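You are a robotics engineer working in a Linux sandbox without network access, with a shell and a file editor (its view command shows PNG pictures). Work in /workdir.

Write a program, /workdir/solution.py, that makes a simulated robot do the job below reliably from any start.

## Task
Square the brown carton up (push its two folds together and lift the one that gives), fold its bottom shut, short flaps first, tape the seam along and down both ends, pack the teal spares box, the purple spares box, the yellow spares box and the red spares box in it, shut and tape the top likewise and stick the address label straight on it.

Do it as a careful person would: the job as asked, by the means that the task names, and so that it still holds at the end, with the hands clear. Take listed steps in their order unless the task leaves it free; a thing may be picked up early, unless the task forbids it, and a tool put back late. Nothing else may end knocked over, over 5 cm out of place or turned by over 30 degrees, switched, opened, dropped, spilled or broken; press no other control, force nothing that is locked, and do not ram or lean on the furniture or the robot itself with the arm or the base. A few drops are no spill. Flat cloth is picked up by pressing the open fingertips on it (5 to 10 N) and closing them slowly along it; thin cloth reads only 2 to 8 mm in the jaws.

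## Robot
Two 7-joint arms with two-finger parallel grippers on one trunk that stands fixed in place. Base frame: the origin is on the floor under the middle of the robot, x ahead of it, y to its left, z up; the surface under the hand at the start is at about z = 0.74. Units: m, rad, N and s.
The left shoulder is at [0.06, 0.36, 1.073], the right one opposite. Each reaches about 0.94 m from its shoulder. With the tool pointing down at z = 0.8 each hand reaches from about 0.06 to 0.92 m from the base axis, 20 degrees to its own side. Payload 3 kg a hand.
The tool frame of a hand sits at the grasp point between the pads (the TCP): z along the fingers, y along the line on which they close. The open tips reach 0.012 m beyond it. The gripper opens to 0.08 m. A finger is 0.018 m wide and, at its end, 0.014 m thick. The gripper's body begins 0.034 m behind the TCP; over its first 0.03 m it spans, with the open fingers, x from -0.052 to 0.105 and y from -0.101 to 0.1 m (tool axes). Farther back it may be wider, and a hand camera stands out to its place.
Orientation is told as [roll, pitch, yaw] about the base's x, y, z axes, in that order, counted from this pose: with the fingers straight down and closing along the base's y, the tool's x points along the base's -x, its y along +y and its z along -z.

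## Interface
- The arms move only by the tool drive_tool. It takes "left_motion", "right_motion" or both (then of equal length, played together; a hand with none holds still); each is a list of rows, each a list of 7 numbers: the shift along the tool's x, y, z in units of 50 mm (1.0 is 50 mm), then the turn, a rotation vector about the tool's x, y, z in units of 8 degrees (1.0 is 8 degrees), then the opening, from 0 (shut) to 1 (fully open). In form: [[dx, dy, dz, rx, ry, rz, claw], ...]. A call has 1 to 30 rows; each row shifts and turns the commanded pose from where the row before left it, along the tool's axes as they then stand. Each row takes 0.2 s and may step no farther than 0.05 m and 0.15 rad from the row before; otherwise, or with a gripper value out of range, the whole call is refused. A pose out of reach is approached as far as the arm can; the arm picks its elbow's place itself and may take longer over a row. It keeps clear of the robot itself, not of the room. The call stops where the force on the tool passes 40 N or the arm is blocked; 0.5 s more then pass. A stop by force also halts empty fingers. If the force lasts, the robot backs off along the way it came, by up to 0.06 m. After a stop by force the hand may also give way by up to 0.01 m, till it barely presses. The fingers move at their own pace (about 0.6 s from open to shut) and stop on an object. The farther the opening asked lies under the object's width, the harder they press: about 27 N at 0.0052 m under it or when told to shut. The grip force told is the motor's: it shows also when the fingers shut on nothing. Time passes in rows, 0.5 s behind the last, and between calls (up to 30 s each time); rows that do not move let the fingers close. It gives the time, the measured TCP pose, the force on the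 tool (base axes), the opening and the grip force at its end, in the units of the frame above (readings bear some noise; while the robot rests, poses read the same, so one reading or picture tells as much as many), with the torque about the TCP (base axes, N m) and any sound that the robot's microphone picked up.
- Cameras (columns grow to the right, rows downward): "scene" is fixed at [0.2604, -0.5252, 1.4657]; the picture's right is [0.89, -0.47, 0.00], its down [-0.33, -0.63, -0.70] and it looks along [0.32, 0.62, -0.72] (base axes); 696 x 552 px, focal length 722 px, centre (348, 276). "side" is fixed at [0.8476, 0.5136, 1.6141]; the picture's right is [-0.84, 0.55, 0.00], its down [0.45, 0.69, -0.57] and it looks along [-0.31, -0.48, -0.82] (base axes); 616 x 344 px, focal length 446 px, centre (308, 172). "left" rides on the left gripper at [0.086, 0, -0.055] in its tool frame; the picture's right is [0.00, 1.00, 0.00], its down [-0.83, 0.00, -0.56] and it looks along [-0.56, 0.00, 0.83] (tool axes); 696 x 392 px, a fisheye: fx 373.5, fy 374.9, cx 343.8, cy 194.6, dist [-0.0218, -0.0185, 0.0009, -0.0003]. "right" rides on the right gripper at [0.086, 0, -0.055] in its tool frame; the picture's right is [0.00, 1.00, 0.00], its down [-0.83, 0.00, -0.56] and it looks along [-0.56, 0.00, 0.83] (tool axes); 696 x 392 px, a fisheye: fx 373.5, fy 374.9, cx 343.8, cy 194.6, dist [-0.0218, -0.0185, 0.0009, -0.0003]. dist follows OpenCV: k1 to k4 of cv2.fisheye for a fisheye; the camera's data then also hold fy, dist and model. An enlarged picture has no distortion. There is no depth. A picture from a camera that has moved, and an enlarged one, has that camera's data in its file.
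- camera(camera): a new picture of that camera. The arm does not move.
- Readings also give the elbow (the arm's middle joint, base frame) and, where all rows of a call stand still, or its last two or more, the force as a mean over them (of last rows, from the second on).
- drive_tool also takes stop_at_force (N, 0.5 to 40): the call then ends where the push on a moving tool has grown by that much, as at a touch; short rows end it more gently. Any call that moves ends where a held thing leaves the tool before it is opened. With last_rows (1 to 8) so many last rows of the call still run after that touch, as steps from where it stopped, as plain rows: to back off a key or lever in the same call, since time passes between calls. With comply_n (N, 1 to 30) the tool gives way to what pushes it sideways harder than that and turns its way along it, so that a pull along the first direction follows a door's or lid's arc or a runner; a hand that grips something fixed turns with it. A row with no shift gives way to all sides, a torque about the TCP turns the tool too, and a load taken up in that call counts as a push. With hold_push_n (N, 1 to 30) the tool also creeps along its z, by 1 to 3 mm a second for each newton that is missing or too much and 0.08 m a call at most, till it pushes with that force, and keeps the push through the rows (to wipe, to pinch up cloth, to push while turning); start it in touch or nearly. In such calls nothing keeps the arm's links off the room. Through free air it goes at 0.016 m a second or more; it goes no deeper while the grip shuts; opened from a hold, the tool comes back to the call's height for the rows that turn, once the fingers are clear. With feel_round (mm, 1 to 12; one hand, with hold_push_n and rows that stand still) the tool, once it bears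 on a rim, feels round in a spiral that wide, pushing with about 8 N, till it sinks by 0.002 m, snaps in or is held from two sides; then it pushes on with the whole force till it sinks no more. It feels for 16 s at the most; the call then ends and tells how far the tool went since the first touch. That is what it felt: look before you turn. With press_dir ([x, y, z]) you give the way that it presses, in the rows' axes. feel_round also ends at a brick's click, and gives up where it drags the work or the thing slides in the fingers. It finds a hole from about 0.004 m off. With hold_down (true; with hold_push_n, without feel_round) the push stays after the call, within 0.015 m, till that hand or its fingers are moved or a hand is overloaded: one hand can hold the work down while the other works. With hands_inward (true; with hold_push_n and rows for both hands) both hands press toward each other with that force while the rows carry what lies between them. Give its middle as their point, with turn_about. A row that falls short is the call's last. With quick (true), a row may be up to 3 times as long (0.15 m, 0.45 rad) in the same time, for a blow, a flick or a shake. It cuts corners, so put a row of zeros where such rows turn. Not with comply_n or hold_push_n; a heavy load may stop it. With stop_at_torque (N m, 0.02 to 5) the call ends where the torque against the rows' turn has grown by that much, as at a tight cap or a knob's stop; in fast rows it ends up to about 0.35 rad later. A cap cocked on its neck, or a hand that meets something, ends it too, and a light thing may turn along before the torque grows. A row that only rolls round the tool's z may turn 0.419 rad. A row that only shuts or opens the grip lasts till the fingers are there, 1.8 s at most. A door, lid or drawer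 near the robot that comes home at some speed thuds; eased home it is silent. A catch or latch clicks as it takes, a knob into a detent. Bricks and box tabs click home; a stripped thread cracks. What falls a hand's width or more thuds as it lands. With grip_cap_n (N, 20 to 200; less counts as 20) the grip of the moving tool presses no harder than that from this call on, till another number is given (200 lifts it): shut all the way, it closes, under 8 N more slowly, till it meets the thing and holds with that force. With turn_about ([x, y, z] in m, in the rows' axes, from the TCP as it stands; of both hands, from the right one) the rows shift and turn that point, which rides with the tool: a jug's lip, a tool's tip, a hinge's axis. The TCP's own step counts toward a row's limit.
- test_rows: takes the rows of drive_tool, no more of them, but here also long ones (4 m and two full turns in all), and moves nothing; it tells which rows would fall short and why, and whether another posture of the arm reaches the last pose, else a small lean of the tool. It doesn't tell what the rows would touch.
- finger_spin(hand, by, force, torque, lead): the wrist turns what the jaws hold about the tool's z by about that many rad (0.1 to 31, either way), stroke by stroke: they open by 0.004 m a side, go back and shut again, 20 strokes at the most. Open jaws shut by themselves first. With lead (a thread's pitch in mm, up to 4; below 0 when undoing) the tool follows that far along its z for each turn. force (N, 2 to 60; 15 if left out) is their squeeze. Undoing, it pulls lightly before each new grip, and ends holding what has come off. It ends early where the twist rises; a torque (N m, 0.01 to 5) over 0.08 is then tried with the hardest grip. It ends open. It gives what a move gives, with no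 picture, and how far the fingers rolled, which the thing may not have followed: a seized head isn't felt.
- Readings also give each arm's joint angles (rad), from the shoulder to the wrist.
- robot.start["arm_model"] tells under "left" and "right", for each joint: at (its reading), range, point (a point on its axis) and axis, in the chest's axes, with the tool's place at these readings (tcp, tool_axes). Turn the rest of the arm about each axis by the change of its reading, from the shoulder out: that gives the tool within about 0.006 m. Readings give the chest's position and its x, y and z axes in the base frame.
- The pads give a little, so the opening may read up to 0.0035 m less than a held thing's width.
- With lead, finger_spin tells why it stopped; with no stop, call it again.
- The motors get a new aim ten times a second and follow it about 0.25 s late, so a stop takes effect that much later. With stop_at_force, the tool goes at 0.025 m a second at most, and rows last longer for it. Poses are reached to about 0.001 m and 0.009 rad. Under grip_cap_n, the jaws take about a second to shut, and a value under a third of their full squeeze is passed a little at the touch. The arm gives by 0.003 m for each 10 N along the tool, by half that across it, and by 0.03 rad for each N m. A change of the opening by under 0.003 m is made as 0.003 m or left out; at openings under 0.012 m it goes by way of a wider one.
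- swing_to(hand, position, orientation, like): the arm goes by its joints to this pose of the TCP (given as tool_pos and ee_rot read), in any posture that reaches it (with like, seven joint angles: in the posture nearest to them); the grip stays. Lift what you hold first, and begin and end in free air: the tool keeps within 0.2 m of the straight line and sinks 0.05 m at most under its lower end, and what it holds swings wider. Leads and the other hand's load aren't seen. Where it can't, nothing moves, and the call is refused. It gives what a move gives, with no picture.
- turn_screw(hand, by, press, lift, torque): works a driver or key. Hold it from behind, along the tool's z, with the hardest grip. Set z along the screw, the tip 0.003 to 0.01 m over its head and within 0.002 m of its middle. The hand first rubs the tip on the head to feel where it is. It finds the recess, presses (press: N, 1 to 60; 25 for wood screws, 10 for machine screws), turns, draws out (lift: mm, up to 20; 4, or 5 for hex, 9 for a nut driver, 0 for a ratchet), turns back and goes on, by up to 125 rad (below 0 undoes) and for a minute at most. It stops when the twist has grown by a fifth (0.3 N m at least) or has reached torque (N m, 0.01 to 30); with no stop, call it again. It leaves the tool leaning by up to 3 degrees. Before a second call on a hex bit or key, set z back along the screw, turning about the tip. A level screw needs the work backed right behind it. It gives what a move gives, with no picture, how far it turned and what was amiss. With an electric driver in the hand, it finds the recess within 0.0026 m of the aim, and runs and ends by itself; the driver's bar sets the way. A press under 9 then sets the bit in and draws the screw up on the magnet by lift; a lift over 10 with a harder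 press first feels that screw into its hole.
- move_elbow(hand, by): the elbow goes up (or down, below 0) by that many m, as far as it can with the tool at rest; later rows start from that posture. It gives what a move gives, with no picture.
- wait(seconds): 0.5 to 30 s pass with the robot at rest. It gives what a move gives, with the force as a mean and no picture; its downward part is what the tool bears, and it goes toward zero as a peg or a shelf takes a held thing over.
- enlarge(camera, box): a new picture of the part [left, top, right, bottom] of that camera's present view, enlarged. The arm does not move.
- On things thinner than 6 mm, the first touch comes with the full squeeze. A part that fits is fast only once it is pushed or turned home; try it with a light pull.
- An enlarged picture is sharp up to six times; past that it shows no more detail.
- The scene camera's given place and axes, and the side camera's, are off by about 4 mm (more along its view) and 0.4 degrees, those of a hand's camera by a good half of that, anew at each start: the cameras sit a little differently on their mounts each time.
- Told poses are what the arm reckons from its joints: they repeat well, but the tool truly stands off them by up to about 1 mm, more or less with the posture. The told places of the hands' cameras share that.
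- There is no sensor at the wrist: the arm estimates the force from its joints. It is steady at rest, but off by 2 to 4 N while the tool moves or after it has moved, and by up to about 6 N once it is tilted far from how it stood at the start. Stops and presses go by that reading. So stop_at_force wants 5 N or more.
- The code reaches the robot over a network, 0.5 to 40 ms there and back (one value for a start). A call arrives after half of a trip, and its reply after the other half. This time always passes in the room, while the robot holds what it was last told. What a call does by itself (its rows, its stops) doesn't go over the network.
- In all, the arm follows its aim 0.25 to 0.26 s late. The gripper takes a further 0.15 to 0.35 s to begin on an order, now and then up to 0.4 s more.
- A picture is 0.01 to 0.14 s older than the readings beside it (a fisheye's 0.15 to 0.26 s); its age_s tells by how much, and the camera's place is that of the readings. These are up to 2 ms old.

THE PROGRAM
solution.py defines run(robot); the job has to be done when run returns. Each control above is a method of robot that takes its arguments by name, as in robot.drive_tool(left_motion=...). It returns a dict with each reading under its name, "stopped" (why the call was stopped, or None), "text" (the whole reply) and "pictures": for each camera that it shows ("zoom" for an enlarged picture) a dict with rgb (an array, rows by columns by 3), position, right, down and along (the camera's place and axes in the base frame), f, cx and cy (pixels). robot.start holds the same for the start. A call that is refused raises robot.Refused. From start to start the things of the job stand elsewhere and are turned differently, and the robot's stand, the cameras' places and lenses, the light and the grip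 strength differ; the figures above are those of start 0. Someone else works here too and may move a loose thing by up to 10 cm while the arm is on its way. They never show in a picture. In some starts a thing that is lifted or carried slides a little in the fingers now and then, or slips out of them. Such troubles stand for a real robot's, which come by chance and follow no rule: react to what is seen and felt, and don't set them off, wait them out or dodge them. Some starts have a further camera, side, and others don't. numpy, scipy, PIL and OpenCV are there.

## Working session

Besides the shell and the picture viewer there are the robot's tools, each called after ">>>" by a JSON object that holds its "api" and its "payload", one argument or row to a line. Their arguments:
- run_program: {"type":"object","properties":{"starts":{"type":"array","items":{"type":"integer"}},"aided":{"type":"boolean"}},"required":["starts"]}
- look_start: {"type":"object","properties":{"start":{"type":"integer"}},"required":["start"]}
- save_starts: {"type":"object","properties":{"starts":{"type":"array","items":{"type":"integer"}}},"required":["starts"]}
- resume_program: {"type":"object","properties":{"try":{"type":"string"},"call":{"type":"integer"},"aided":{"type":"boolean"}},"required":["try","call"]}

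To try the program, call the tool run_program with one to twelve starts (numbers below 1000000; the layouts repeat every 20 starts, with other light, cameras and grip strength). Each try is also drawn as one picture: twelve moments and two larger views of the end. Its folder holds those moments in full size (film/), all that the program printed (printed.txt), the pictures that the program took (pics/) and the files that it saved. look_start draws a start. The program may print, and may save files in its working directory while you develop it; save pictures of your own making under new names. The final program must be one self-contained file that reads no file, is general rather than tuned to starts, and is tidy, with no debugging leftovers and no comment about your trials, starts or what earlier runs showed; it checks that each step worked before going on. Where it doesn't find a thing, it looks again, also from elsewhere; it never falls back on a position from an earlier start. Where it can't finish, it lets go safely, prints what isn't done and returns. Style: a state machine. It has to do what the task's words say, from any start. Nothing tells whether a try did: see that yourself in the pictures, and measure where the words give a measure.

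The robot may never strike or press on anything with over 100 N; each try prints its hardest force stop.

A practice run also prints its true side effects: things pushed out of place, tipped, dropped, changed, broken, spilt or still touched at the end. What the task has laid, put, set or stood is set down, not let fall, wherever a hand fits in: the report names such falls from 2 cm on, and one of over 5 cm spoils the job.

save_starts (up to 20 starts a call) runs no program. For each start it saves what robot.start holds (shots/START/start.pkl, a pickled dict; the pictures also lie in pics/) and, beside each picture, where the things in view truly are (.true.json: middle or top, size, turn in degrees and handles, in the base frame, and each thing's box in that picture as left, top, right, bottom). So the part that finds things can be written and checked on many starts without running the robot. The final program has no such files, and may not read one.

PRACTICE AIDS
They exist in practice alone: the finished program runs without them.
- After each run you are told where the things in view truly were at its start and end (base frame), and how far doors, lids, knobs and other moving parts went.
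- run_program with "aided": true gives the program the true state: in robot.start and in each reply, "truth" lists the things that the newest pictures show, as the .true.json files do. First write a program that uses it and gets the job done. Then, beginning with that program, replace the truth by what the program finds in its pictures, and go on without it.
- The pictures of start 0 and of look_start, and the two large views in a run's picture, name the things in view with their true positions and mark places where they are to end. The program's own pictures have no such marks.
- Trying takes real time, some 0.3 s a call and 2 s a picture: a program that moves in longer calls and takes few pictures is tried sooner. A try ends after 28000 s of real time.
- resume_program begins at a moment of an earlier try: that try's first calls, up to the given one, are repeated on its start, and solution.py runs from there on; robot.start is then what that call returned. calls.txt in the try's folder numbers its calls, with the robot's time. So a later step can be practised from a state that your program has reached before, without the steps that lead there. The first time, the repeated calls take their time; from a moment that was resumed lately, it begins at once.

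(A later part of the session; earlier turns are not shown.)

>>> {"api": "run_program", "payload": {
  "starts": [70,71,72,73,74,75,76,77,78,79],
  "aided": true
}}

```text
start 70: the program ran to its end; ended at 1264 s after 584 calls; force stops 1, the hardest at 40 N; side effects: none; picture: runs/116_start70/film.png
truly, at the start (base frame, m): brown carton middle [0.564, -0.034, 0.742], turned -108.0 degrees; teal spares box middle [0.46, 0.34, 0.76], turned -155.0 degrees; brown carton inside top [0.522, -0.021, 0.823], turned -108.0 degrees; purple spares box middle [0.535, 0.157, 0.761], turned -70.0 degrees; yellow spares box middle [0.52, 0.247, 0.756], turned 74.0 degrees; red spares box middle [0.627, 0.211, 0.752], turned 35.0 degrees; address label middle [0.762, 0.143, 0.815], turned -92.0 degrees; brown carton back top flap middle [0.603, -0.214, 0.751], turned to 0.0 degrees (shut 90.0, open 0.0); brown carton back wall middle [0.516, -0.187, 0.751], turned to 178.0 degrees (shut 90.0, open 0.0); brown carton front top flap middle [0.651, -0.062, 0.742], turned to 0.0 degrees (shut 90.0, open 0.0); brown carton left top flap middle [0.657, -0.032, 0.748], turned to 0.0 degrees (shut 90.0, open 0.0); brown carton left wall middle [0.574, -0.005, 0.748], turned to 2.0 degrees (shut 90.0, open 0.0); brown carton right top flap middle [0.59, -0.242, 0.745], turned to -0.0 degrees (shut 90.0, open 0.0); brown carton right wall middle [0.507, -0.215, 0.745], turned to 2.0 degrees (shut 90.0, open 0.0); brown carton back bottom flap middle [0.429, -0.159, 0.751], turned to 0.0 degrees (shut 90.0, open 0.0); brown carton left bottom flap middle [0.49, 0.021, 0.748], turned to 0.0 degrees (shut 90.0, open 0.0)
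truly, at the end (base frame, m): brown carton middle [0.487, -0.021, 0.792], turned 29.0 degrees; teal spares box middle [0.55, -0.122, 0.763], turned -151.0 degrees; brown carton inside top [0.528, -0.092, 0.748], turned 29.0 degrees; purple spares box middle [0.512, -0.055, 0.764], turned 30.0 degrees; yellow spares box middle [0.549, -0.12, 0.799], turned 30.0 degrees; red spares box middle [0.509, -0.052, 0.798], turned -150.0 degrees; address label middle [0.517, -0.054, 0.845], turned -60.0 degrees; brown carton back top flap middle [0.553, -0.125, 0.843], turned to 90.1 degrees (shut 90.0, open 0.0); brown carton left top flap middle [0.467, -0.124, 0.839], turned to 90.0 degrees (shut 90.0, open 0.0); brown carton back wall middle [0.573, -0.16, 0.792], turned to 92.1 degrees (shut 90.0, open 0.0); brown carton front top flap middle [0.507, -0.056, 0.843], turned to 90.3 degrees (shut 90.0, open 0.0); brown carton left wall middle [0.433, -0.146, 0.792], turned to 87.9 degrees (shut 90.0, open 0.0); brown carton right top flap middle [0.593, -0.056, 0.833], turned to 98.6 degrees (shut 90.0, open 0.0); red tape gun middle [0.627, -0.468, 0.769], turned -3.0 degrees; brown carton back bottom flap middle [0.553, -0.125, 0.742], turned to 90.0 degrees (shut 90.0, open 0.0); brown carton left bottom flap middle [0.467, -0.124, 0.745], turned to 89.7 degrees (shut 90.0, open 0.0)
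truly, parts that move: brown carton back top flap turns from 90 (shut) to 0 (open) degrees: 0 at the start, -37 to 90.4 on the way, 90.1 at the end; brown carton back wall turns from 90 (shut) to 0 (open) degrees: 178 at the start, 45 to 178 on the way, 92.1 at the end; brown carton front top flap turns from 90 (shut) to 0 (open) degrees: 0 at the start, -35.4 to 90.3 on the way, 90.3 at the end; brown carton left top flap turns from 90 (shut) to 0 (open) degrees: 0 at the start, 0 to 146.3 on the way, 90 at the end; brown carton left wall turns from 90 (shut) to 0 (open) degrees: 2 at the start, 2 to 135 on the way, 87.9 at the end; brown carton right top flap turns from 90 (shut) to 0 (open) degrees: -0 at the start, -0 to 161.8 on the way, 98.6 at the end; brown carton right wall turns from 90 (shut) to 0 (open) degrees: 2 at the start, 2 to 135 on the way, 87.9 at the end; brown carton back bottom flap turns from 90 (shut) to 0 (open) degrees: 0 at the start, -28.3 to 90.4 on the way, 90 at the end
tape: stopped in row 7 (right hand): the held thing left the tool; the commanded pose is now the measured one
right_gun: stopped in row 16 (right hand): the force on the tool passed its limit at 40 N (the readings are from after the stop); the commanded pose is now the measured one

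start 71: the program ran to its end; ended at 1200 s after 562 calls; force stops 0; side effects: none; picture: runs/116_start71/film.png
truly, at the start (base frame, m): brown carton middle [0.564, 0.011, 0.742], turned -89.0 degrees; teal spares box middle [0.421, 0.177, 0.76], turned 23.0 degrees; brown carton inside top [0.519, 0.01, 0.823], turned -89.0 degrees; purple spares box middle [0.588, 0.235, 0.761], turned -69.0 degrees; yellow spares box middle [0.425, 0.283, 0.756], turned -21.0 degrees; red spares box middle [0.471, 0.38, 0.752], turned 71.0 degrees; address label middle [0.708, 0.23, 0.815], turned -71.0 degrees; brown carton back bottom flap middle [0.474, -0.15, 0.751], turned to 0.0 degrees (shut 90.0, open 0.0); brown carton back wall middle [0.566, -0.149, 0.751], turned to 178.0 degrees (shut 90.0, open 0.0); brown carton right bottom flap middle [0.478, -0.18, 0.745], turned to -0.0 degrees (shut 90.0, open 0.0); brown carton right wall middle [0.566, -0.179, 0.745], turned to 2.0 degrees (shut 90.0, open 0.0); brown carton back top flap middle [0.657, -0.148, 0.751], turned to 0.0 degrees (shut 90.0, open 0.0); brown carton front bottom flap middle [0.473, 0.01, 0.742], turned to 0.0 degrees (shut 90.0, open 0.0); brown carton right top flap middle [0.653, -0.178, 0.745], turned to -0.0 degrees (shut 90.0, open 0.0); brown carton left bottom flap middle [0.476, 0.04, 0.748], turned to 0.0 degrees (shut 90.0, open 0.0); brown carton left wall middle [0.564, 0.041, 0.748], turned to 2.0 degrees (shut 90.0, open 0.0)
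truly, at the end (base frame, m): brown carton middle [0.491, -0.019, 0.792], turned 29.0 degrees; teal spares box middle [0.552, -0.122, 0.764], turned 30.0 degrees; brown carton inside top [0.531, -0.09, 0.748], turned 29.0 degrees; purple spares box middle [0.514, -0.055, 0.764], turned 30.0 degrees; address label middle [0.523, -0.051, 0.845], turned -61.0 degrees; brown carton back top flap middle [0.554, -0.125, 0.843], turned to 90.1 degrees (shut 90.0, open 0.0); brown carton left top flap middle [0.47, -0.123, 0.838], turned to 91.7 degrees (shut 90.0, open 0.0); brown carton back wall middle [0.574, -0.16, 0.792], turned to 91.3 degrees (shut 90.0, open 0.0); red tape gun middle [0.623, -0.421, 0.769], turned 12.0 degrees; brown carton left wall middle [0.435, -0.144, 0.792], turned to 88.7 degrees (shut 90.0, open 0.0); brown carton front top flap middle [0.511, -0.054, 0.843], turned to 90.3 degrees (shut 90.0, open 0.0); brown carton right top flap middle [0.595, -0.056, 0.837], turned to 93.2 degrees (shut 90.0, open 0.0); label feeder middle [0.733, 0.239, 0.777], turned -71.0 degrees; brown carton back bottom flap middle [0.554, -0.125, 0.742], turned to 90.0 degrees (shut 90.0, open 0.0); brown carton left bottom flap middle [0.47, -0.124, 0.749], turned to 94.5 degrees (shut 90.0, open 0.0); brown carton right wall middle [0.63, -0.036, 0.792], turned to 88.7 degrees (shut 90.0, open 0.0)
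truly, parts that move: brown carton back bottom flap turns from 90 (shut) to 0 (open) degrees: 0 at the start, -29.1 to 90.5 on the way, 90 at the end; brown carton back wall turns from 90 (shut) to 0 (open) degrees: 178 at the start, 45 to 178 on the way, 91.3 at the end; brown carton right bottom flap turns from 90 (shut) to 0 (open) degrees: -0 at the start, -0 to 148.2 on the way, 89.7 at the end; brown carton right wall turns from 90 (shut) to 0 (open) degrees: 2 at the start, 2 to 135 on the way, 88.7 at the end; brown carton back top flap turns from 90 (shut) to 0 (open) degrees: 0 at the start, -36.4 to 90.4 on the way, 90.1 at the end; brown carton front bottom flap turns from 90 (shut) to 0 (open) degrees: 0 at the start, -27.9 to 90.6 on the way, 90 at the end; brown carton right top flap turns from 90 (shut) to 0 (open) degrees: -0 at the start, -0 to 153.2 on the way, 93.2 at the end; brown carton left bottom flap turns from 90 (shut) to 0 (open) degrees: 0 at the start, 0 to 161.1 on the way, 94.5 at the end
pack: the left hand did not get hold of the thing

start 72: the program ran to its end; ended at 1424 s after 653 calls; force stops 0; side effects: none; picture: runs/116_start72/film.png
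truly, at the start (base frame, m): brown carton middle [0.523, -0.035, 0.742], turned -90.0 degrees; teal spares box middle [0.401, 0.171, 0.76], turned 20.0 degrees; brown carton inside top [0.478, -0.035, 0.823], turned -90.0 degrees; purple spares box middle [0.551, 0.214, 0.761], turned 110.0 degrees; yellow spares box middle [0.401, 0.345, 0.756], turned -150.0 degrees; red spares box middle [0.631, 0.319, 0.752], turned 86.0 degrees; address label middle [0.68, 0.215, 0.815], turned -90.0 degrees; brown carton back top flap middle [0.614, -0.195, 0.751], turned to 0.0 degrees (shut 90.0, open 0.0); brown carton back wall middle [0.523, -0.195, 0.751], turned to 178.0 degrees (shut 90.0, open 0.0); brown carton right top flap middle [0.611, -0.225, 0.745], turned to -0.0 degrees (shut 90.0, open 0.0); brown carton right wall middle [0.523, -0.225, 0.745], turned to 2.0 degrees (shut 90.0, open 0.0); brown carton front top flap middle [0.614, -0.035, 0.742], turned to 0.0 degrees (shut 90.0, open 0.0); brown carton left top flap middle [0.61, -0.005, 0.748], turned to 0.0 degrees (shut 90.0, open 0.0); brown carton back bottom flap middle [0.432, -0.195, 0.751], turned to 0.0 degrees (shut 90.0, open 0.0); brown carton left wall middle [0.523, -0.005, 0.748], turned to 2.0 degrees (shut 90.0, open 0.0); brown carton right bottom flap middle [0.436, -0.225, 0.745], turned to -0.0 degrees (shut 90.0, open 0.0)
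truly, at the end (base frame, m): brown carton middle [0.492, -0.019, 0.792], turned 28.0 degrees; teal spares box middle [0.551, -0.124, 0.763], turned 28.0 degrees; brown carton inside top [0.531, -0.092, 0.748], turned 28.0 degrees; purple spares box middle [0.515, -0.058, 0.764], turned -152.0 degrees; yellow spares box middle [0.551, -0.122, 0.799], turned -152.0 degrees; red spares box middle [0.513, -0.053, 0.798], turned -152.0 degrees; address label middle [0.52, -0.055, 0.845], turned -62.0 degrees; brown carton back top flap middle [0.552, -0.127, 0.843], turned to 90.3 degrees (shut 90.0, open 0.0); brown carton left top flap middle [0.469, -0.124, 0.838], turned to 91.6 degrees (shut 90.0, open 0.0); brown carton back wall middle [0.571, -0.163, 0.792], turned to 90.8 degrees (shut 90.0, open 0.0); red tape gun middle [0.555, -0.439, 0.769], turned 11.0 degrees; brown carton front top flap middle [0.511, -0.055, 0.843], turned to 90.4 degrees (shut 90.0, open 0.0); brown carton left wall middle [0.433, -0.144, 0.792], turned to 89.2 degrees (shut 90.0, open 0.0); brown carton right top flap middle [0.595, -0.058, 0.835], turned to 96.3 degrees (shut 90.0, open 0.0); label feeder middle [0.706, 0.215, 0.777], turned -90.0 degrees; brown carton back bottom flap middle [0.552, -0.127, 0.742], turned to 90.0 degrees (shut 90.0, open 0.0)
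truly, parts that move: brown carton back top flap turns from 90 (shut) to 0 (open) degrees: 0 at the start, -35.8 to 90.6 on the way, 90.3 at the end; brown carton back wall turns from 90 (shut) to 0 (open) degrees: 178 at the start, 45 to 178 on the way, 90.8 at the end; brown carton right top flap turns from 90 (shut) to 0 (open) degrees: -0 at the start, -0 to 158 on the way, 96.3 at the end; brown carton right wall turns from 90 (shut) to 0 (open) degrees: 2 at the start, 2 to 135 on the way, 89.2 at the end; brown carton front top flap turns from 90 (shut) to 0 (open) degrees: 0 at the start, -35 to 90.5 on the way, 90.4 at the end; brown carton left top flap turns from 90 (shut) to 0 (open) degrees: 0 at the start, 0 to 144.6 on the way, 91.6 at the end; brown carton back bottom flap turns from 90 (shut) to 0 (open) degrees: 0 at the start, -28.2 to 90.5 on the way, 90 at the end; brown carton left wall turns from 90 (shut) to 0 (open) degrees: 2 at the start, 2 to 135 on the way, 89.2 at the end
tape: stopped in row 14 (right hand): the held thing left the tool; the commanded pose is now the measured one
tape: stopped in row 6 (right hand): the held thing left the tool; the commanded pose is now the measured one
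tape: the tape gun has slid in the fingers

start 73: the program ran to its end; ended at 1132 s after 521 calls; force stops 0; side effects: none; picture: runs/116_start73/film.png
truly, at the start (base frame, m): brown carton middle [0.599, 0.002, 0.742], turned -101.0 degrees; teal spares box middle [0.412, 0.175, 0.76], turned 93.0 degrees; brown carton inside top [0.555, 0.01, 0.823], turned -101.0 degrees; purple spares box middle [0.44, 0.251, 0.761], turned -81.0 degrees; yellow spares box middle [0.5, 0.331, 0.756], turned -92.0 degrees; red spares box middle [0.58, 0.325, 0.752], turned -149.0 degrees; address label middle [0.68, 0.215, 0.815], turned -90.0 degrees; brown carton back wall middle [0.569, -0.155, 0.751], turned to 178.0 degrees (shut 90.0, open 0.0); brown carton back top flap middle [0.659, -0.172, 0.751], turned to 0.0 degrees (shut 90.0, open 0.0); brown carton right wall middle [0.564, -0.185, 0.745], turned to 2.0 degrees (shut 90.0, open 0.0); brown carton right top flap middle [0.65, -0.201, 0.745], turned to -0.0 degrees (shut 90.0, open 0.0); brown carton back bottom flap middle [0.479, -0.138, 0.751], turned to 0.0 degrees (shut 90.0, open 0.0); brown carton left wall middle [0.604, 0.031, 0.748], turned to 2.0 degrees (shut 90.0, open 0.0); brown carton front top flap middle [0.689, -0.015, 0.742], turned to 0.0 degrees (shut 90.0, open 0.0); brown carton right bottom flap middle [0.478, -0.169, 0.745], turned to -0.0 degrees (shut 90.0, open 0.0); brown carton left top flap middle [0.69, 0.015, 0.748], turned to 0.0 degrees (shut 90.0, open 0.0)
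truly, at the end (base frame, m): brown carton middle [0.494, -0.021, 0.792], turned 29.0 degrees; teal spares box middle [0.554, -0.126, 0.763], turned 29.0 degrees; brown carton inside top [0.533, -0.093, 0.748], turned 29.0 degrees; purple spares box middle [0.515, -0.057, 0.764], turned 29.0 degrees; yellow spares box middle [0.553, -0.123, 0.799], turned -151.0 degrees; red spares box middle [0.516, -0.054, 0.798], turned 29.0 degrees; address label middle [0.515, -0.059, 0.845], turned -61.0 degrees; brown carton back top flap middle [0.556, -0.128, 0.843], turned to 90.2 degrees (shut 90.0, open 0.0); brown carton left top flap middle [0.472, -0.126, 0.837], turned to 92.5 degrees (shut 90.0, open 0.0); brown carton back wall middle [0.576, -0.163, 0.792], turned to 91.3 degrees (shut 90.0, open 0.0); red tape gun middle [0.553, -0.439, 0.769], turned 11.0 degrees; brown carton front top flap middle [0.513, -0.057, 0.843], turned to 90.4 degrees (shut 90.0, open 0.0); brown carton left wall middle [0.437, -0.146, 0.792], turned to 88.7 degrees (shut 90.0, open 0.0); brown carton right top flap middle [0.597, -0.058, 0.836], turned to 95.1 degrees (shut 90.0, open 0.0); label feeder middle [0.706, 0.215, 0.777], turned -90.0 degrees; brown carton back bottom flap middle [0.556, -0.128, 0.742], turned to 90.0 degrees (shut 90.0, open 0.0)
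truly, parts that move: brown carton back wall turns from 90 (shut) to 0 (open) degrees: 178 at the start, 45 to 178 on the way, 91.3 at the end; brown carton back top flap turns from 90 (shut) to 0 (open) degrees: 0 at the start, -35.2 to 90.5 on the way, 90.2 at the end; brown carton right wall turns from 90 (shut) to 0 (open) degrees: 2 at the start, 2 to 135 on the way, 88.7 at the end; brown carton right top flap turns from 90 (shut) to 0 (open) degrees: -0 at the start, -0 to 156.2 on the way, 95.1 at the end; brown carton back bottom flap turns from 90 (shut) to 0 (open) degrees: 0 at the start, -26 to 90.4 on the way, 90 at the end; brown carton left wall turns from 90 (shut) to 0 (open) degrees: 2 at the start, 2 to 135 on the way, 88.7 at the end; brown carton front top flap turns from 90 (shut) to 0 (open) degrees: 0 at the start, -35 to 90.4 on the way, 90.4 at the end; brown carton right bottom flap turns from 90 (shut) to 0 (open) degrees: -0 at the start, -0 to 149.4 on the way, 89.7 at the end

start 74: the program ran to its end; ended at 1248 s after 592 calls; force stops 0; side effects: none; picture: runs/116_start74/film.png
truly, at the start (base frame, m): brown carton middle [0.584, -0.072, 0.742], turned -94.0 degrees; teal spares box middle [0.647, 0.22, 0.76], turned 70.0 degrees; brown carton inside top [0.539, -0.069, 0.823], turned -94.0 degrees; purple spares box middle [0.491, 0.34, 0.761], turned 167.0 degrees; yellow spares box middle [0.599, 0.09, 0.756], turned -180.0 degrees; red spares box middle [0.522, 0.228, 0.752], turned -98.0 degrees; address label middle [0.779, 0.226, 0.815], turned -120.0 degrees; brown carton back wall middle [0.572, -0.231, 0.751], turned to 178.0 degrees (shut 90.0, open 0.0); brown carton back top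 flap middle [0.663, -0.238, 0.751], turned to 0.0 degrees (shut 90.0, open 0.0); brown carton right wall middle [0.569, -0.262, 0.745], turned to 2.0 degrees (shut 90.0, open 0.0); brown carton front top flap middle [0.675, -0.079, 0.742], turned to 0.0 degrees (shut 90.0, open 0.0); brown carton left wall middle [0.586, -0.042, 0.748], turned to 2.0 degrees (shut 90.0, open 0.0); brown carton left top flap middle [0.673, -0.049, 0.748], turned to 0.0 degrees (shut 90.0, open 0.0); brown carton back bottom flap middle [0.481, -0.225, 0.751], turned to 0.0 degrees (shut 90.0, open 0.0); brown carton right bottom flap middle [0.482, -0.255, 0.745], turned to -0.0 degrees (shut 90.0, open 0.0); brown carton front bottom flap middle [0.493, -0.065, 0.742], turned to 0.0 degrees (shut 90.0, open 0.0)
truly, at the end (base frame, m): brown carton middle [0.483, -0.024, 0.792], turned 30.0 degrees; teal spares box middle [0.546, -0.125, 0.763], turned 30.0 degrees; brown carton inside top [0.523, -0.095, 0.748], turned 30.0 degrees; yellow spares box middle [0.544, -0.123, 0.799], turned -59.0 degrees; red spares box middle [0.505, -0.058, 0.798], turned 31.0 degrees; address label middle [0.515, -0.056, 0.845], turned -60.0 degrees; brown carton back top flap middle [0.549, -0.128, 0.843], turned to 90.2 degrees (shut 90.0, open 0.0); brown carton left top flap middle [0.463, -0.128, 0.839], turned to 90.0 degrees (shut 90.0, open 0.0); brown carton back wall middle [0.569, -0.163, 0.792], turned to 92.4 degrees (shut 90.0, open 0.0); red tape gun middle [0.6, -0.433, 0.769], turned 32.0 degrees; brown carton front top flap middle [0.503, -0.059, 0.843], turned to 90.3 degrees (shut 90.0, open 0.0); brown carton left wall middle [0.429, -0.149, 0.792], turned to 87.6 degrees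 (shut 90.0, open 0.0); brown carton right top flap middle [0.589, -0.059, 0.833], turned to 98.7 degrees (shut 90.0, open 0.0); brown carton back bottom flap middle [0.549, -0.128, 0.742], turned to 90.0 degrees (shut 90.0, open 0.0); brown carton left bottom flap middle [0.463, -0.128, 0.749], turned to 94.6 degrees (shut 90.0, open 0.0); brown carton right wall middle [0.623, -0.038, 0.792], turned to 87.6 degrees (shut 90.0, open 0.0)
truly, parts that move: brown carton back wall turns from 90 (shut) to 0 (open) degrees: 178 at the start, 45 to 178 on the way, 92.4 at the end; brown carton back top flap turns from 90 (shut) to 0 (open) degrees: 0 at the start, -35.8 to 90.5 on the way, 90.2 at the end; brown carton right wall turns from 90 (shut) to 0 (open) degrees: 2 at the start, 2 to 135 on the way, 87.6 at the end; brown carton front top flap turns from 90 (shut) to 0 (open) degrees: 0 at the start, -34.4 to 90.4 on the way, 90.3 at the end; brown carton left wall turns from 90 (shut) to 0 (open) degrees: 2 at the start, 2 to 135 on the way, 87.6 at the end; brown carton left top flap turns from 90 (shut) to 0 (open) degrees: 0 at the start, 0 to 147.2 on the way, 90 at the end; brown carton back bottom flap turns from 90 (shut) to 0 (open) degrees: 0 at the start, -28.1 to 90.3 on the way, 90 at the end; brown carton right bottom flap turns from 90 (shut) to 0 (open) degrees: -0 at the start, -0 to 144 on the way, 89.7 at the end
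pack: the carton has moved

start 75: the program ran to its end; ended at 1268 s after 597 calls; force stops 0; side effects: none; picture: runs/116_start75/film.png
truly, at the start (base frame, m): brown carton middle [0.628, -0.054, 0.742], turned -79.0 degrees; teal spares box middle [0.542, 0.125, 0.76], turned -9.0 degrees; brown carton inside top [0.584, -0.063, 0.823], turned -79.0 degrees; purple spares box middle [0.576, 0.247, 0.761], turned -177.0 degrees; yellow spares box middle [0.466, 0.272, 0.756], turned 155.0 degrees; red spares box middle [0.587, 0.341, 0.752], turned 156.0 degrees; address label middle [0.669, 0.212, 0.815], turned -83.0 degrees; brown carton back bottom flap middle [0.567, -0.228, 0.751], turned to 0.0 degrees (shut 90.0, open 0.0); brown carton back wall middle [0.657, -0.212, 0.751], turned to 178.0 degrees (shut 90.0, open 0.0); brown carton right bottom flap middle [0.576, -0.257, 0.745], turned to -0.0 degrees (shut 90.0, open 0.0); label feeder middle [0.695, 0.215, 0.777], turned -83.0 degrees; brown carton front bottom flap middle [0.538, -0.071, 0.742], turned to 0.0 degrees (shut 90.0, open 0.0); brown carton back top flap middle [0.747, -0.195, 0.751], turned to 0.0 degrees (shut 90.0, open 0.0); red tape gun middle [0.617, -0.388, 0.769], turned -2.0 degrees; brown carton left bottom flap middle [0.536, -0.041, 0.748], turned to 0.0 degrees (shut 90.0, open 0.0); brown carton right top flap middle [0.748, -0.225, 0.745], turned to -0.0 degrees (shut 90.0, open 0.0)
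truly, at the end (base frame, m): brown carton middle [0.496, -0.019, 0.792], turned 27.0 degrees; teal spares box middle [0.552, -0.121, 0.763], turned 28.0 degrees; brown carton inside top [0.534, -0.092, 0.748], turned 27.0 degrees; purple spares box middle [0.518, -0.056, 0.764], turned -152.0 degrees; yellow spares box middle [0.553, -0.122, 0.799], turned 118.0 degrees; red spares box middle [0.517, -0.053, 0.798], turned 28.0 degrees; address label middle [0.525, -0.053, 0.845], turned -62.0 degrees; brown carton back top flap middle [0.556, -0.127, 0.843], turned to 90.0 degrees (shut 90.0, open 0.0); brown carton left top flap middle [0.472, -0.123, 0.836], turned to 93.9 degrees (shut 90.0, open 0.0); brown carton back wall middle [0.575, -0.163, 0.792], turned to 91.4 degrees (shut 90.0, open 0.0); red tape gun middle [0.616, -0.385, 0.769], turned -1.0 degrees; brown carton front top flap middle [0.515, -0.056, 0.843], turned to 90.4 degrees (shut 90.0, open 0.0); brown carton left wall middle [0.436, -0.143, 0.792], turned to 88.6 degrees (shut 90.0, open 0.0); label feeder middle [0.695, 0.216, 0.777], turned -83.0 degrees; brown carton right top flap middle [0.599, -0.059, 0.837], turned to 92.4 degrees (shut 90.0, open 0.0); brown carton back bottom flap middle [0.556, -0.127, 0.742], turned to 90.0 degrees (shut 90.0, open 0.0)
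truly, parts that move: brown carton back bottom flap turns from 90 (shut) to 0 (open) degrees: 0 at the start, -27.9 to 90.5 on the way, 90 at the end; brown carton back wall turns from 90 (shut) to 0 (open) degrees: 178 at the start, 45 to 178 on the way, 91.4 at the end; brown carton right bottom flap turns from 90 (shut) to 0 (open) degrees: -0 at the start, -0 to 146.2 on the way, 89.7 at the end; brown carton front bottom flap turns from 90 (shut) to 0 (open) degrees: 0 at the start, -27.5 to 90.6 on the way, 90 at the end; brown carton back top flap turns from 90 (shut) to 0 (open) degrees: 0 at the start, -36.9 to 90.4 on the way, 90 at the end; brown carton left bottom flap turns from 90 (shut) to 0 (open) degrees: 0 at the start, 0 to 160.6 on the way, 94.1 at the end; brown carton right top flap turns from 90 (shut) to 0 (open) degrees: -0 at the start, -0 to 151.8 on the way, 92.4 at the end; brown carton left wall turns from 90 (shut) to 0 (open) degrees: 2 at the start, 2 to 135 on the way, 88.6 at the end

start 76: the program ran to its end; ended at 1309 s after 620 calls; force stops 0; side effects: none; picture: runs/116_start76/film.png
truly, at the start (base frame, m): brown carton middle [0.532, 0.017, 0.742], turned -105.0 degrees; teal spares box middle [0.409, 0.221, 0.76], turned 33.0 degrees; brown carton inside top [0.489, 0.028, 0.823], turned -105.0 degrees; purple spares box middle [0.704, 0.185, 0.761], turned 112.0 degrees; yellow spares box middle [0.517, 0.383, 0.756], turned -110.0 degrees; red spares box middle [0.543, 0.265, 0.752], turned 31.0 degrees; address label middle [0.635, 0.327, 0.815], turned -94.0 degrees; label feeder middle [0.661, 0.325, 0.777], turned -94.0 degrees; brown carton back bottom flap middle [0.403, -0.115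, 0.751], turned to 0.0 degrees (shut 90.0, open 0.0); brown carton right bottom flap middle [0.399, -0.145, 0.745], turned to -0.0 degrees (shut 90.0, open 0.0); brown carton back wall middle [0.491, -0.138, 0.751], turned to 178.0 degrees (shut 90.0, open 0.0); brown carton front bottom flap middle [0.443, 0.04, 0.742], turned to 0.0 degrees (shut 90.0, open 0.0); brown carton left bottom flap middle [0.455, 0.068, 0.748], turned to 0.0 degrees (shut 90.0, open 0.0); brown carton right wall middle [0.484, -0.167, 0.745], turned to 2.0 degrees (shut 90.0, open 0.0); brown carton left wall middle [0.539, 0.046, 0.748], turned to 2.0 degrees (shut 90.0, open 0.0); brown carton back top flap middle [0.58, -0.161, 0.751], turned to 0.0 degrees (shut 90.0, open 0.0)
truly, at the end (base frame, m): brown carton middle [0.492, -0.021, 0.792], turned 28.0 degrees; teal spares box middle [0.553, -0.124, 0.764], turned 29.0 degrees; brown carton inside top [0.531, -0.093, 0.748], turned 28.0 degrees; purple spares box middle [0.515, -0.056, 0.764], turned -152.0 degrees; red spares box middle [0.514, -0.056, 0.798], turned -152.0 degrees; address label middle [0.52, -0.055, 0.845], turned -61.0 degrees; brown carton back top flap middle [0.556, -0.126, 0.843], turned to 90.0 degrees (shut 90.0, open 0.0); brown carton left top flap middle [0.47, -0.124, 0.839], turned to 90.2 degrees (shut 90.0, open 0.0); brown carton back wall middle [0.575, -0.161, 0.792], turned to 92.3 degrees (shut 90.0, open 0.0); label feeder middle [0.661, 0.325, 0.777], turned -94.0 degrees; red tape gun middle [0.613, -0.362, 0.769], turned 18.0 degrees; brown carton front top flap middle [0.511, -0.056, 0.843], turned to 90.3 degrees (shut 90.0, open 0.0); brown carton left wall middle [0.435, -0.145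, 0.792], turned to 87.7 degrees (shut 90.0, open 0.0); brown carton right top flap middle [0.597, -0.058, 0.837], turned to 92.5 degrees (shut 90.0, open 0.0); brown carton back bottom flap middle [0.556, -0.126, 0.742], turned to 90.0 degrees (shut 90.0, open 0.0); brown carton left bottom flap middle [0.47, -0.124, 0.746], turned to 90.1 degrees (shut 90.0, open 0.0)
truly, parts that move: brown carton back bottom flap turns from 90 (shut) to 0 (open) degrees: 0 at the start, -27.7 to 90.4 on the way, 90 at the end; brown carton right bottom flap turns from 90 (shut) to 0 (open) degrees: -0 at the start, -0 to 151.4 on the way, 89.7 at the end; brown carton back wall turns from 90 (shut) to 0 (open) degrees: 178 at the start, 45 to 178 on the way, 92.3 at the end; brown carton front bottom flap turns from 90 (shut) to 0 (open) degrees: 0 at the start, -27.8 to 90.4 on the way, 90 at the end; brown carton left bottom flap turns from 90 (shut) to 0 (open) degrees: 0 at the start, 0 to 153.6 on the way, 90.1 at the end; brown carton right wall turns from 90 (shut) to 0 (open) degrees: 2 at the start, 2 to 135 on the way, 87.7 at the end; brown carton left wall turns from 90 (shut) to 0 (open) degrees: 2 at the start, 2 to 135 on the way, 87.7 at the end; brown carton back top flap turns from 90 (shut) to 0 (open) degrees: 0 at the start, -35.7 to 90.4 on the way, 90 at the end
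pack: the teal box has slid in the fingers

start 77: the program ran to its end; ended at 1160 s after 536 calls; force stops 0; side effects: none; picture: runs/116_start77/film.png
truly, at the start (base frame, m): brown carton middle [0.506, -0.001, 0.742], turned -75.0 degrees; teal spares box middle [0.488, 0.217, 0.76], turned -95.0 degrees; brown carton inside top [0.463, -0.013, 0.823], turned -75.0 degrees; purple spares box middle [0.624, 0.308, 0.761], turned 30.0 degrees; yellow spares box middle [0.491, 0.318, 0.756], turned 179.0 degrees; red spares box middle [0.711, 0.107, 0.752], turned -155.0 degrees; address label middle [0.749, 0.238, 0.815], turned -83.0 degrees; brown carton left wall middle [0.498, 0.028, 0.748], turned to 2.0 degrees (shut 90.0, open 0.0); brown carton front bottom flap middle [0.418, -0.024, 0.742], turned to 0.0 degrees (shut 90.0, open 0.0); brown carton left bottom flap middle [0.414, 0.006, 0.748], turned to 0.0 degrees (shut 90.0, open 0.0); brown carton back wall middle [0.546, -0.156, 0.751], turned to 178.0 degrees (shut 90.0, open 0.0); brown carton back bottom flap middle [0.458, -0.179, 0.751], turned to 0.0 degrees (shut 90.0, open 0.0); brown carton right wall middle [0.554, -0.186, 0.745], turned to 2.0 degrees (shut 90.0, open 0.0); brown carton right bottom flap middle [0.469, -0.207, 0.745], turned to -0.0 degrees (shut 90.0, open 0.0); brown carton left top flap middle [0.583, 0.05, 0.748], turned to 0.0 degrees (shut 90.0, open 0.0); brown carton front top flap middle [0.594, 0.021, 0.742], turned to 0.0 degrees (shut 90.0, open 0.0)
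truly, at the end (base frame, m): brown carton middle [0.494, -0.017, 0.792], turned 28.0 degrees; teal spares box middle [0.552, -0.12, 0.764], turned -152.0 degrees; brown carton inside top [0.532, -0.089, 0.748], turned 28.0 degrees; purple spares box middle [0.515, -0.054, 0.764], turned -151.0 degrees; yellow spares box middle [0.551, -0.117, 0.799], turned -151.0 degrees; red spares box middle [0.514, -0.05, 0.798], turned 28.0 degrees; address label middle [0.523, -0.05, 0.845], turned -60.0 degrees; brown carton back top flap middle [0.556, -0.123, 0.843], turned to 90.0 degrees (shut 90.0, open 0.0); brown carton left top flap middle [0.471, -0.121, 0.837], turned to 92.5 degrees (shut 90.0, open 0.0); brown carton back wall middle [0.576, -0.159, 0.792], turned to 91.7 degrees (shut 90.0, open 0.0); brown carton left wall middle [0.436, -0.141, 0.792], turned to 88.3 degrees (shut 90.0, open 0.0); brown carton front top flap middle [0.513, -0.053, 0.843], turned to 90.3 degrees (shut 90.0, open 0.0); brown carton right top flap middle [0.598, -0.055, 0.838], turned to 92.1 degrees (shut 90.0, open 0.0); brown carton back bottom flap middle [0.556, -0.123, 0.742], turned to 90.0 degrees (shut 90.0, open 0.0); brown carton left bottom flap middle [0.471, -0.121, 0.747], turned to 91.9 degrees (shut 90.0, open 0.0); label feeder middle [0.775, 0.242, 0.777], turned -84.0 degrees
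truly, parts that move: brown carton left wall turns from 90 (shut) to 0 (open) degrees: 2 at the start, 2 to 135 on the way, 88.3 at the end; brown carton front bottom flap turns from 90 (shut) to 0 (open) degrees: 0 at the start, -27.8 to 90.5 on the way, 90 at the end; brown carton left bottom flap turns from 90 (shut) to 0 (open) degrees: 0 at the start, 0 to 156.5 on the way, 91.9 at the end; brown carton back wall turns from 90 (shut) to 0 (open) degrees: 178 at the start, 45 to 178 on the way, 91.7 at the end; brown carton back bottom flap turns from 90 (shut) to 0 (open) degrees: 0 at the start, -27.6 to 90.4 on the way, 90 at the end; brown carton right wall turns from 90 (shut) to 0 (open) degrees: 2 at the start, 2 to 135 on the way, 88.3 at the end; brown carton right bottom flap turns from 90 (shut) to 0 (open) degrees: -0 at the start, -0 to 149.2 on the way, 89.7 at the end; brown carton left top flap turns from 90 (shut) to 0 (open) degrees: 0 at the start, 0 to 152.1 on the way, 92.5 at the end

start 78: the program ran to its end; ended at 1303 s after 616 calls; force stops 0; side effects: none; picture: runs/116_start78/film.png
truly, at the start (base frame, m): brown carton middle [0.637, -0.087, 0.742], turned -89.0 degrees; teal spares box middle [0.471, 0.066, 0.76], turned 126.0 degrees; brown carton inside top [0.592, -0.089, 0.823], turned -89.0 degrees; purple spares box middle [0.481, 0.22, 0.761], turned -166.0 degrees; yellow spares box middle [0.599, 0.223, 0.756], turned -24.0 degrees; red spares box middle [0.633, 0.122, 0.752], turned -127.0 degrees; address label middle [0.738, 0.206, 0.815], turned -74.0 degrees; brown carton back wall middle [0.64, -0.247, 0.751], turned to 178.0 degrees (shut 90.0, open 0.0); brown carton back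 bottom flap middle [0.549, -0.25, 0.751], turned to 0.0 degrees (shut 90.0, open 0.0); brown carton left wall middle [0.636, -0.057, 0.748], turned to 2.0 degrees (shut 90.0, open 0.0); brown carton back top flap middle [0.732, -0.245, 0.751], turned to 0.0 degrees (shut 90.0, open 0.0); brown carton right wall middle [0.641, -0.278, 0.745], turned to 2.0 degrees (shut 90.0, open 0.0); brown carton front bottom flap middle [0.545, -0.09, 0.742], turned to 0.0 degrees (shut 90.0, open 0.0); brown carton left bottom flap middle [0.548, -0.059, 0.748], turned to 0.0 degrees (shut 90.0, open 0.0); brown carton front top flap middle [0.728, -0.085, 0.742], turned to 0.0 degrees (shut 90.0, open 0.0); brown carton left top flap middle [0.723, -0.055, 0.748], turned to 0.0 degrees (shut 90.0, open 0.0)
truly, at the end (base frame, m): brown carton middle [0.488, -0.02, 0.792], turned 28.0 degrees; teal spares box middle [0.547, -0.123, 0.763], turned -151.0 degrees; brown carton inside top [0.527, -0.092, 0.748], turned 28.0 degrees; purple spares box middle [0.509, -0.056, 0.764], turned 29.0 degrees; yellow spares box middle [0.547, -0.121, 0.799], turned -61.0 degrees; red spares box middle [0.51, -0.055, 0.798], turned 29.0 degrees; address label middle [0.516, -0.052, 0.845], turned -62.0 degrees; brown carton back top flap middle [0.551, -0.126, 0.843], turned to 90.2 degrees (shut 90.0, open 0.0); brown carton left top flap middle [0.466, -0.124, 0.839], turned to 90.8 degrees (shut 90.0, open 0.0); brown carton back wall middle [0.57, -0.162, 0.792], turned to 91.7 degrees (shut 90.0, open 0.0); brown carton front top flap middle [0.508, -0.056, 0.843], turned to 90.3 degrees (shut 90.0, open 0.0); brown carton left wall middle [0.431, -0.144, 0.792], turned to 88.3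 degrees (shut 90.0, open 0.0); brown carton right top flap middle [0.593, -0.058, 0.835], turned to 95.8 degrees (shut 90.0, open 0.0); red tape gun middle [0.679, -0.423, 0.769], turned -9.0 degrees; brown carton back bottom flap middle [0.551, -0.126, 0.742], turned to 90.0 degrees (shut 90.0, open 0.0); label feeder middle [0.763, 0.214, 0.777], turned -74.0 degrees
truly, parts that move: brown carton back wall turns from 90 (shut) to 0 (open) degrees: 178 at the start, 45 to 178 on the way, 91.7 at the end; brown carton back bottom flap turns from 90 (shut) to 0 (open) degrees: 0 at the start, -27.6 to 90.4 on the way, 90 at the end; brown carton left wall turns from 90 (shut) to 0 (open) degrees: 2 at the start, 2 to 135 on the way, 88.3 at the end; brown carton back top flap turns from 90 (shut) to 0 (open) degrees: 0 at the start, -36.3 to 90.5 on the way, 90.2 at the end; brown carton right wall turns from 90 (shut) to 0 (open) degrees: 2 at the start, 2 to 135 on the way, 88.3 at the end; brown carton front bottom flap turns from 90 (shut) to 0 (open) degrees: 0 at the start, -27.6 to 90.6 on the way, 90 at the end; brown carton left bottom flap turns from 90 (shut) to 0 (open) degrees: 0 at the start, 0 to 161 on the way, 94.5 at the end; brown carton front top flap turns from 90 (shut) to 0 (open) degrees: 0 at the start, -35 to 90.4 on the way, 90.3 at the end
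tape: the tape gun has slid in the fingers

start 79: the program ran to its end; ended at 1114 s after 511 calls; force stops 0; side effects: none; picture: runs/116_start79/film.png
truly, at the start (base frame, m): brown carton middle [0.573, -0.035, 0.742], turned -90.0 degrees; teal spares box middle [0.604, 0.352, 0.76], turned 169.0 degrees; brown carton inside top [0.528, -0.035, 0.823], turned -90.0 degrees; purple spares box middle [0.569, 0.201, 0.761], turned 141.0 degrees; yellow spares box middle [0.436, 0.169, 0.756], turned 78.0 degrees; red spares box middle [0.763, 0.076, 0.752], turned 166.0 degrees; address label middle [0.73, 0.215, 0.815], turned -90.0 degrees; brown carton back wall middle [0.573, -0.195, 0.751], turned to 178.0 degrees (shut 90.0, open 0.0); brown carton back bottom flap middle [0.482, -0.195, 0.751], turned to 0.0 degrees (shut 90.0, open 0.0); brown carton right wall middle [0.573, -0.225, 0.745], turned to 2.0 degrees (shut 90.0, open 0.0); brown carton right bottom flap middle [0.486, -0.225, 0.745], turned to -0.0 degrees (shut 90.0, open 0.0); brown carton back top flap middle [0.664, -0.195, 0.751], turned to 0.0 degrees (shut 90.0, open 0.0); brown carton right top flap middle [0.661, -0.225, 0.745], turned to -0.0 degrees (shut 90.0, open 0.0); brown carton front bottom flap middle [0.482, -0.035, 0.742], turned to 0.0 degrees (shut 90.0, open 0.0); brown carton left wall middle [0.573, -0.005, 0.748], turned to 2.0 degrees (shut 90.0, open 0.0); brown carton left bottom flap middle [0.486, -0.005, 0.748], turned to 0.0 degrees (shut 90.0, open 0.0)
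truly, at the end (base frame, m): brown carton middle [0.491, -0.018, 0.792], turned 29.0 degrees; teal spares box middle [0.551, -0.121, 0.764], turned -151.0 degrees; brown carton inside top [0.53, -0.09, 0.748], turned 29.0 degrees; purple spares box middle [0.514, -0.054, 0.764], turned -151.0 degrees; yellow spares box middle [0.55, -0.119, 0.8], turned 118.0 degrees; red spares box middle [0.513, -0.051, 0.798], turned -150.0 degrees; address label middle [0.521, -0.052, 0.845], turned -60.0 degrees; brown carton back top flap middle [0.556, -0.123, 0.843], turned to 90.0 degrees (shut 90.0, open 0.0); brown carton left top flap middle [0.47, -0.122, 0.836], turned to 94.5 degrees (shut 90.0, open 0.0); brown carton back wall middle [0.575, -0.159, 0.792], turned to 92.2 degrees (shut 90.0, open 0.0); red tape gun middle [0.606, -0.439, 0.769], turned 11.0 degrees; brown carton left wall middle [0.435, -0.143, 0.792], turned to 87.8 degrees (shut 90.0, open 0.0); brown carton front top flap middle [0.511, -0.054, 0.843], turned to 90.3 degrees (shut 90.0, open 0.0); brown carton right top flap middle [0.596, -0.055, 0.839], turned to 90.0 degrees (shut 90.0, open 0.0); label feeder middle [0.756, 0.215, 0.777], turned -90.0 degrees; brown carton back bottom flap middle [0.556, -0.123, 0.742], turned to 90.0 degrees (shut 90.0, open 0.0)
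truly, parts that move: brown carton back wall turns from 90 (shut) to 0 (open) degrees: 178 at the start, 45 to 178 on the way, 92.2 at the end; brown carton back bottom flap turns from 90 (shut) to 0 (open) degrees: 0 at the start, -27.9 to 90.4 on the way, 90 at the end; brown carton right wall turns from 90 (shut) to 0 (open) degrees: 2 at the start, 2 to 135 on the way, 87.8 at the end; brown carton right bottom flap turns from 90 (shut) to 0 (open) degrees: -0 at the start, -0 to 147.2 on the way, 89.7 at the end; brown carton back top flap turns from 90 (shut) to 0 (open) degrees: 0 at the start, -36.7 to 90.3 on the way, 90 at the end; brown carton right top flap turns from 90 (shut) to 0 (open) degrees: -0 at the start, -0 to 147.9 on the way, 90 at the end; brown carton front bottom flap turns from 90 (shut) to 0 (open) degrees: 0 at the start, -27.4 to 90.4 on the way, 90 at the end; brown carton left wall turns from 90 (shut) to 0 (open) degrees: 2 at the start, 2 to 135 on the way, 87.8 at the end
```

```bash
cd /workdir; cp dev/good_110.py solution.py; dev/B 10 40 | grep -v 'set_in.*stopped\|snap' | awk '/^\[/{st=$0;next}{if(st&&!/^==/)print st; st=""; print}'
```

```text
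== runs/116_start70 416
[118|305s] tape
    134 pick_up:1589 drive_tool  stopped in row 7 (right hand): the held thing left the tool; the commanded pose is now the measured  
!! tape: stopped in row 7 (right hand): the held thing left the tool; the commanded pose is now the measured one
[139|343s] right_gun
    159 right_gun:1803 drive_tool  stopped in row 16 (right hand): the force on the tool passed its limit at 40 N (the readings are fro 
!! right_gun: stopped in row 16 (right hand): the force on the tool passed its limit at 40 N (the readings are from after the stop); the commanded pose is now the measure
[580|1258s] finish
      LABEL Label[0.517 -0.053] [30.0] s1.00
END done 7 {('lay_down', 1, 4): 3} 1264s
== runs/116_start71 399
[278|622s] pack
!! pack: the left hand did not get hold of the thing
[558|1194s] finish
      LABEL Label[0.524 -0.051] [29.3] s1.00
END done 7 {('lay_down', 1, 4): 3, ('pack', 1, 3): 3} 1200s
== runs/116_start72 463
[416|917s] tape
    432 pick_up:1589 drive_tool  stopped in row 14 (right hand): the held thing left the tool; the commanded pose is now the measured 
!! tape: stopped in row 14 (right hand): the held thing left the tool; the commanded pose is now the measured one
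[477|1061s] tape
    493 pick_up:1589 drive_tool  stopped in row 6 (right hand): the held thing left the tool; the commanded pose is now the measured  
!! tape: stopped in row 6 (right hand): the held thing left the tool; the commanded pose is now the measured one
[513|1132s] tape
     532 SLID Gun [-93.2 1.7 -5.5 0.7 -0.3] s0.66 true[-94.0 0.0 -6.0] tilt90
!! tape: the tape gun has slid in the fingers
     535 SLID Gun [-93.2 1.6 -6.4 0.3 -0.2] s0.88 true[-94.0 1.0 -6.0] tilt90
     537 SLID Gun [-93.2 1.6 -6.4 0.2 -0.2] s0.88 true[-95.0 1.0 -6.0] tilt90
[649|1416s] finish
      LABEL Label[0.52 -0.054] [27.9] s1.00
END done 7 {('lay_down', 1, 4): 3, ('tape', 1, 0): 4, ('right_gun', 1, 0): 3} 1424s
== runs/116_start73 372
[517|1125s] finish
      LABEL Label[0.515 -0.061] [29.1] s1.00
END done 7 {('lay_down', 1, 4): 3} 1132s
== runs/116_start74 418
[357|763s] pack
     380 MOVED Carton/Ss[0.522 -0.095] [28.0 -8.0 -3.0 0.0 8.0 -15.0] s0.79 err[-9.0 -3.7] z0.792 yaw 28.0 bt=-15 ft=-14 bw=92 rw=88 lw=88 bb=90 lb=95
!! pack: the carton has moved
[588|1242s] finish
      LABEL Label[0.515 -0.057] [30.2] s1.00
END done 7 {('clear', 0, 4): 3, ('lay_down', 1, 4): 3} 1248s
== runs/116_start75 425
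[67|116s] clear
     80 SLID purple [-0.9 0.5 -1.7 0.4 0.3] s0.57 true[-2.0 -0.0 -0.0] tilt0
[593|1262s] finish
      LABEL Label[0.525 -0.053] [27.6] s1.00
END done 7 {('clear', 0, 4): 4, ('lay_down', 1, 4): 3} 1268s
== runs/116_start76 439
[0|0s] survey
     6 MISS Label[0.0 0.0] [0.0] s0.42
[67|114s] clear
      TWIST left 90 153 ['clear:1820', 'make_room:1720', 'drag:1733']
[102|175s] square
      TWIST right -95 -154 ['run:1446', 'f:103', 'square:1832']
[326|710s] pack
     348 SLID teal [-5.8 0.5 9.2 21.5 -0.8] s0.89 true[2.0 -0.0 12.0] tilt23
!! pack: the teal box has slid in the fingers
     352 SLID teal [-5.7 0.4 9.1 21.6 -0.5] s1.00 true[3.0 0.0 13.0] tilt23
[616|1303s] finish
      LABEL Label[0.52 -0.055] [29.1] s1.00
END done 7 {('clear', 0, 4): 5, ('lay_down', 1, 4): 3, ('pack', 1, 4): 3} 1309s
== runs/116_start77 384
[16|25s] clear
    33 put_down:1622 drive_tool  stopped in row 7 (left hand): the force on the tool changed by as much as was asked; the commanded p 
[532|1154s] finish
      LABEL Label[0.523 -0.05] [29.2] s1.00
END done 7 {('lay_down', 1, 4): 3} 1160s
== runs/116_start78 437
[178|407s] tape
     197 SLID Gun [-44.6 1.9 6.9 4.6 -0.6] s0.57 true[-44.0 1.0 8.0] tilt93
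!! tape: the tape gun has slid in the fingers
     200 SLID Gun [-44.6 1.0 6.2 3.3 0.2] s0.92 true[-44.0 1.0 8.0] tilt93
     202 SLID Gun [-44.6 0.7 7.4 4.0 0.1] s0.91 true[-44.0 0.0 8.0] tilt90
[612|1297s] finish
      LABEL Label[0.516 -0.052] [28.4] s1.00
END done 7 {('clear', 0, 4): 4, ('lay_down', 1, 4): 3} 1303s
== runs/116_start79 366
[507|1108s] finish
      LABEL Label[0.52 -0.052] [29.3] s1.00
END done 7 {('lay_down', 1, 4): 3} 1114s
```

```bash
cd /workdir; sed -n '/^\[139/,/^\[18[0-9]/p' runs/116_start70/log.txt | grep -v "find Carton" | cut -c1-200 | head -20; dev/T 116 70 155 164; ls start0/pics; cat start0/pics/000_scene.json
```

```text
[139|343s] right_gun
      TRUE [[0.636, -0.457, 0.769], -14.0, 0, [[0.541, -0.452, 0.769]]]
      FALLEN [0.636 -0.455 0.769] [-13.0 -0.0 -0.0] [0.541 -0.451 0.769] s0.88 [(0.88, -12, 0, 0), (0.88, -12, 0, 0), (0.54, -10, -3, 70)]
      PLAN grip 0.7 [0.499 -0.442 0.769] z [0.0 0.0 -1.0] x [-1.0 0.2 0.0]
    159 right_gun:1803 drive_tool  stopped in row 16 (right hand): the force on the tool passed its limit at 40 N (the readings are fro 
!! right_gun: stopped in row 16 (right hand): the force on the tool passed its limit at 40 N (the readings are from after the stop); the commanded pose is now the measured one
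[165|414s] right_gun
      TRUE [[0.618, -0.468, 0.769], -1.0, 0, [[0.524, -0.483, 0.769]]]
      FALLEN [0.618 -0.467 0.769] [-1.0 -0.0 -0.0] [0.524 -0.483 0.769] s0.88 [(0.88, 0, 0, 0), (0.88, 0, 0, 0), (0.53, 1, -3, 67)]
[180|444s] tape
155 right_gun:1801 R[.499 -.443 .768] F[-.9 -.6 .0] T[-.09 -.1 -.12] w.0219 g41.3  
156 right_gun:1803 R[.638 -.474 .992] F[-2.3 1.5 -6.7] T[-.06 .33 .07] w.0218 g4.6  
157 right_gun:1803 R[.692 -.49 1.03] F[.0 .0 -4.3] T[.06 .09 .1] w.0218 g41.1  
158 right_gun:1803 R[.478 -.479 .894] F[-.4 .5 -1.8] T[-.34 -.25 -.05] w.0218 g41.2  
159 right_gun:1803 R[.488 -.48 .784] F[-1.6 1.0 2.7] T[-.15 -.19 -.03] w.0216 g41.2  stopped in row 16 (right hand): the force on the tool passed its limit at 40 N (the readings are from after the sto
160 wait:249 L[.562 .26 1.202] F[-1.0 .6 -.8] T[-.04 -.08 -.06] w.08 g.1 R[.488 -.48 .784] F[-3.2 .7 4.3] T[-.13 -.34 -.01] w.0216 g4.7  
161 let_go:1473 R[.489 -.481 .784] F[-.8 -.4 -1.0] T[.07 -.16 -.04] w.0376 g.1  
162 let_go:1477 L[.567 .26 1.226] F[1.0 -.6 -1.7] T[-.04 .15 -.09] w.08 g.0 R[.488 -.48 .808] F[.0 -.7 -2.0] T[.01 -.03 .03] w.0376 g.2  
163 rest:271 L[.54 .3 1.09] F[2.5 .3 2.7] T[-.12 .2 -.02] w.08 g.0  
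164 rest:269 R[.486 -.48 1.068] F[-.5 1.3 -2.6] T[-.15 -.11 -.01] w.0376 g.0  
000_left.json
000_left.png
000_right.json
000_right.png
000_scene.json
000_scene.png
000_side.json
000_side.png
{"position": [0.2604, -0.5252, 1.4657], "right": [0.8851, -0.4653, 0.0], "down": [-0.3331, -0.6337, -0.6982], "along": [0.3249, 0.618, -0.7159], "f": 722.1, "cx": 348.0, "cy": 276.0, "age_s": 0.031}
```

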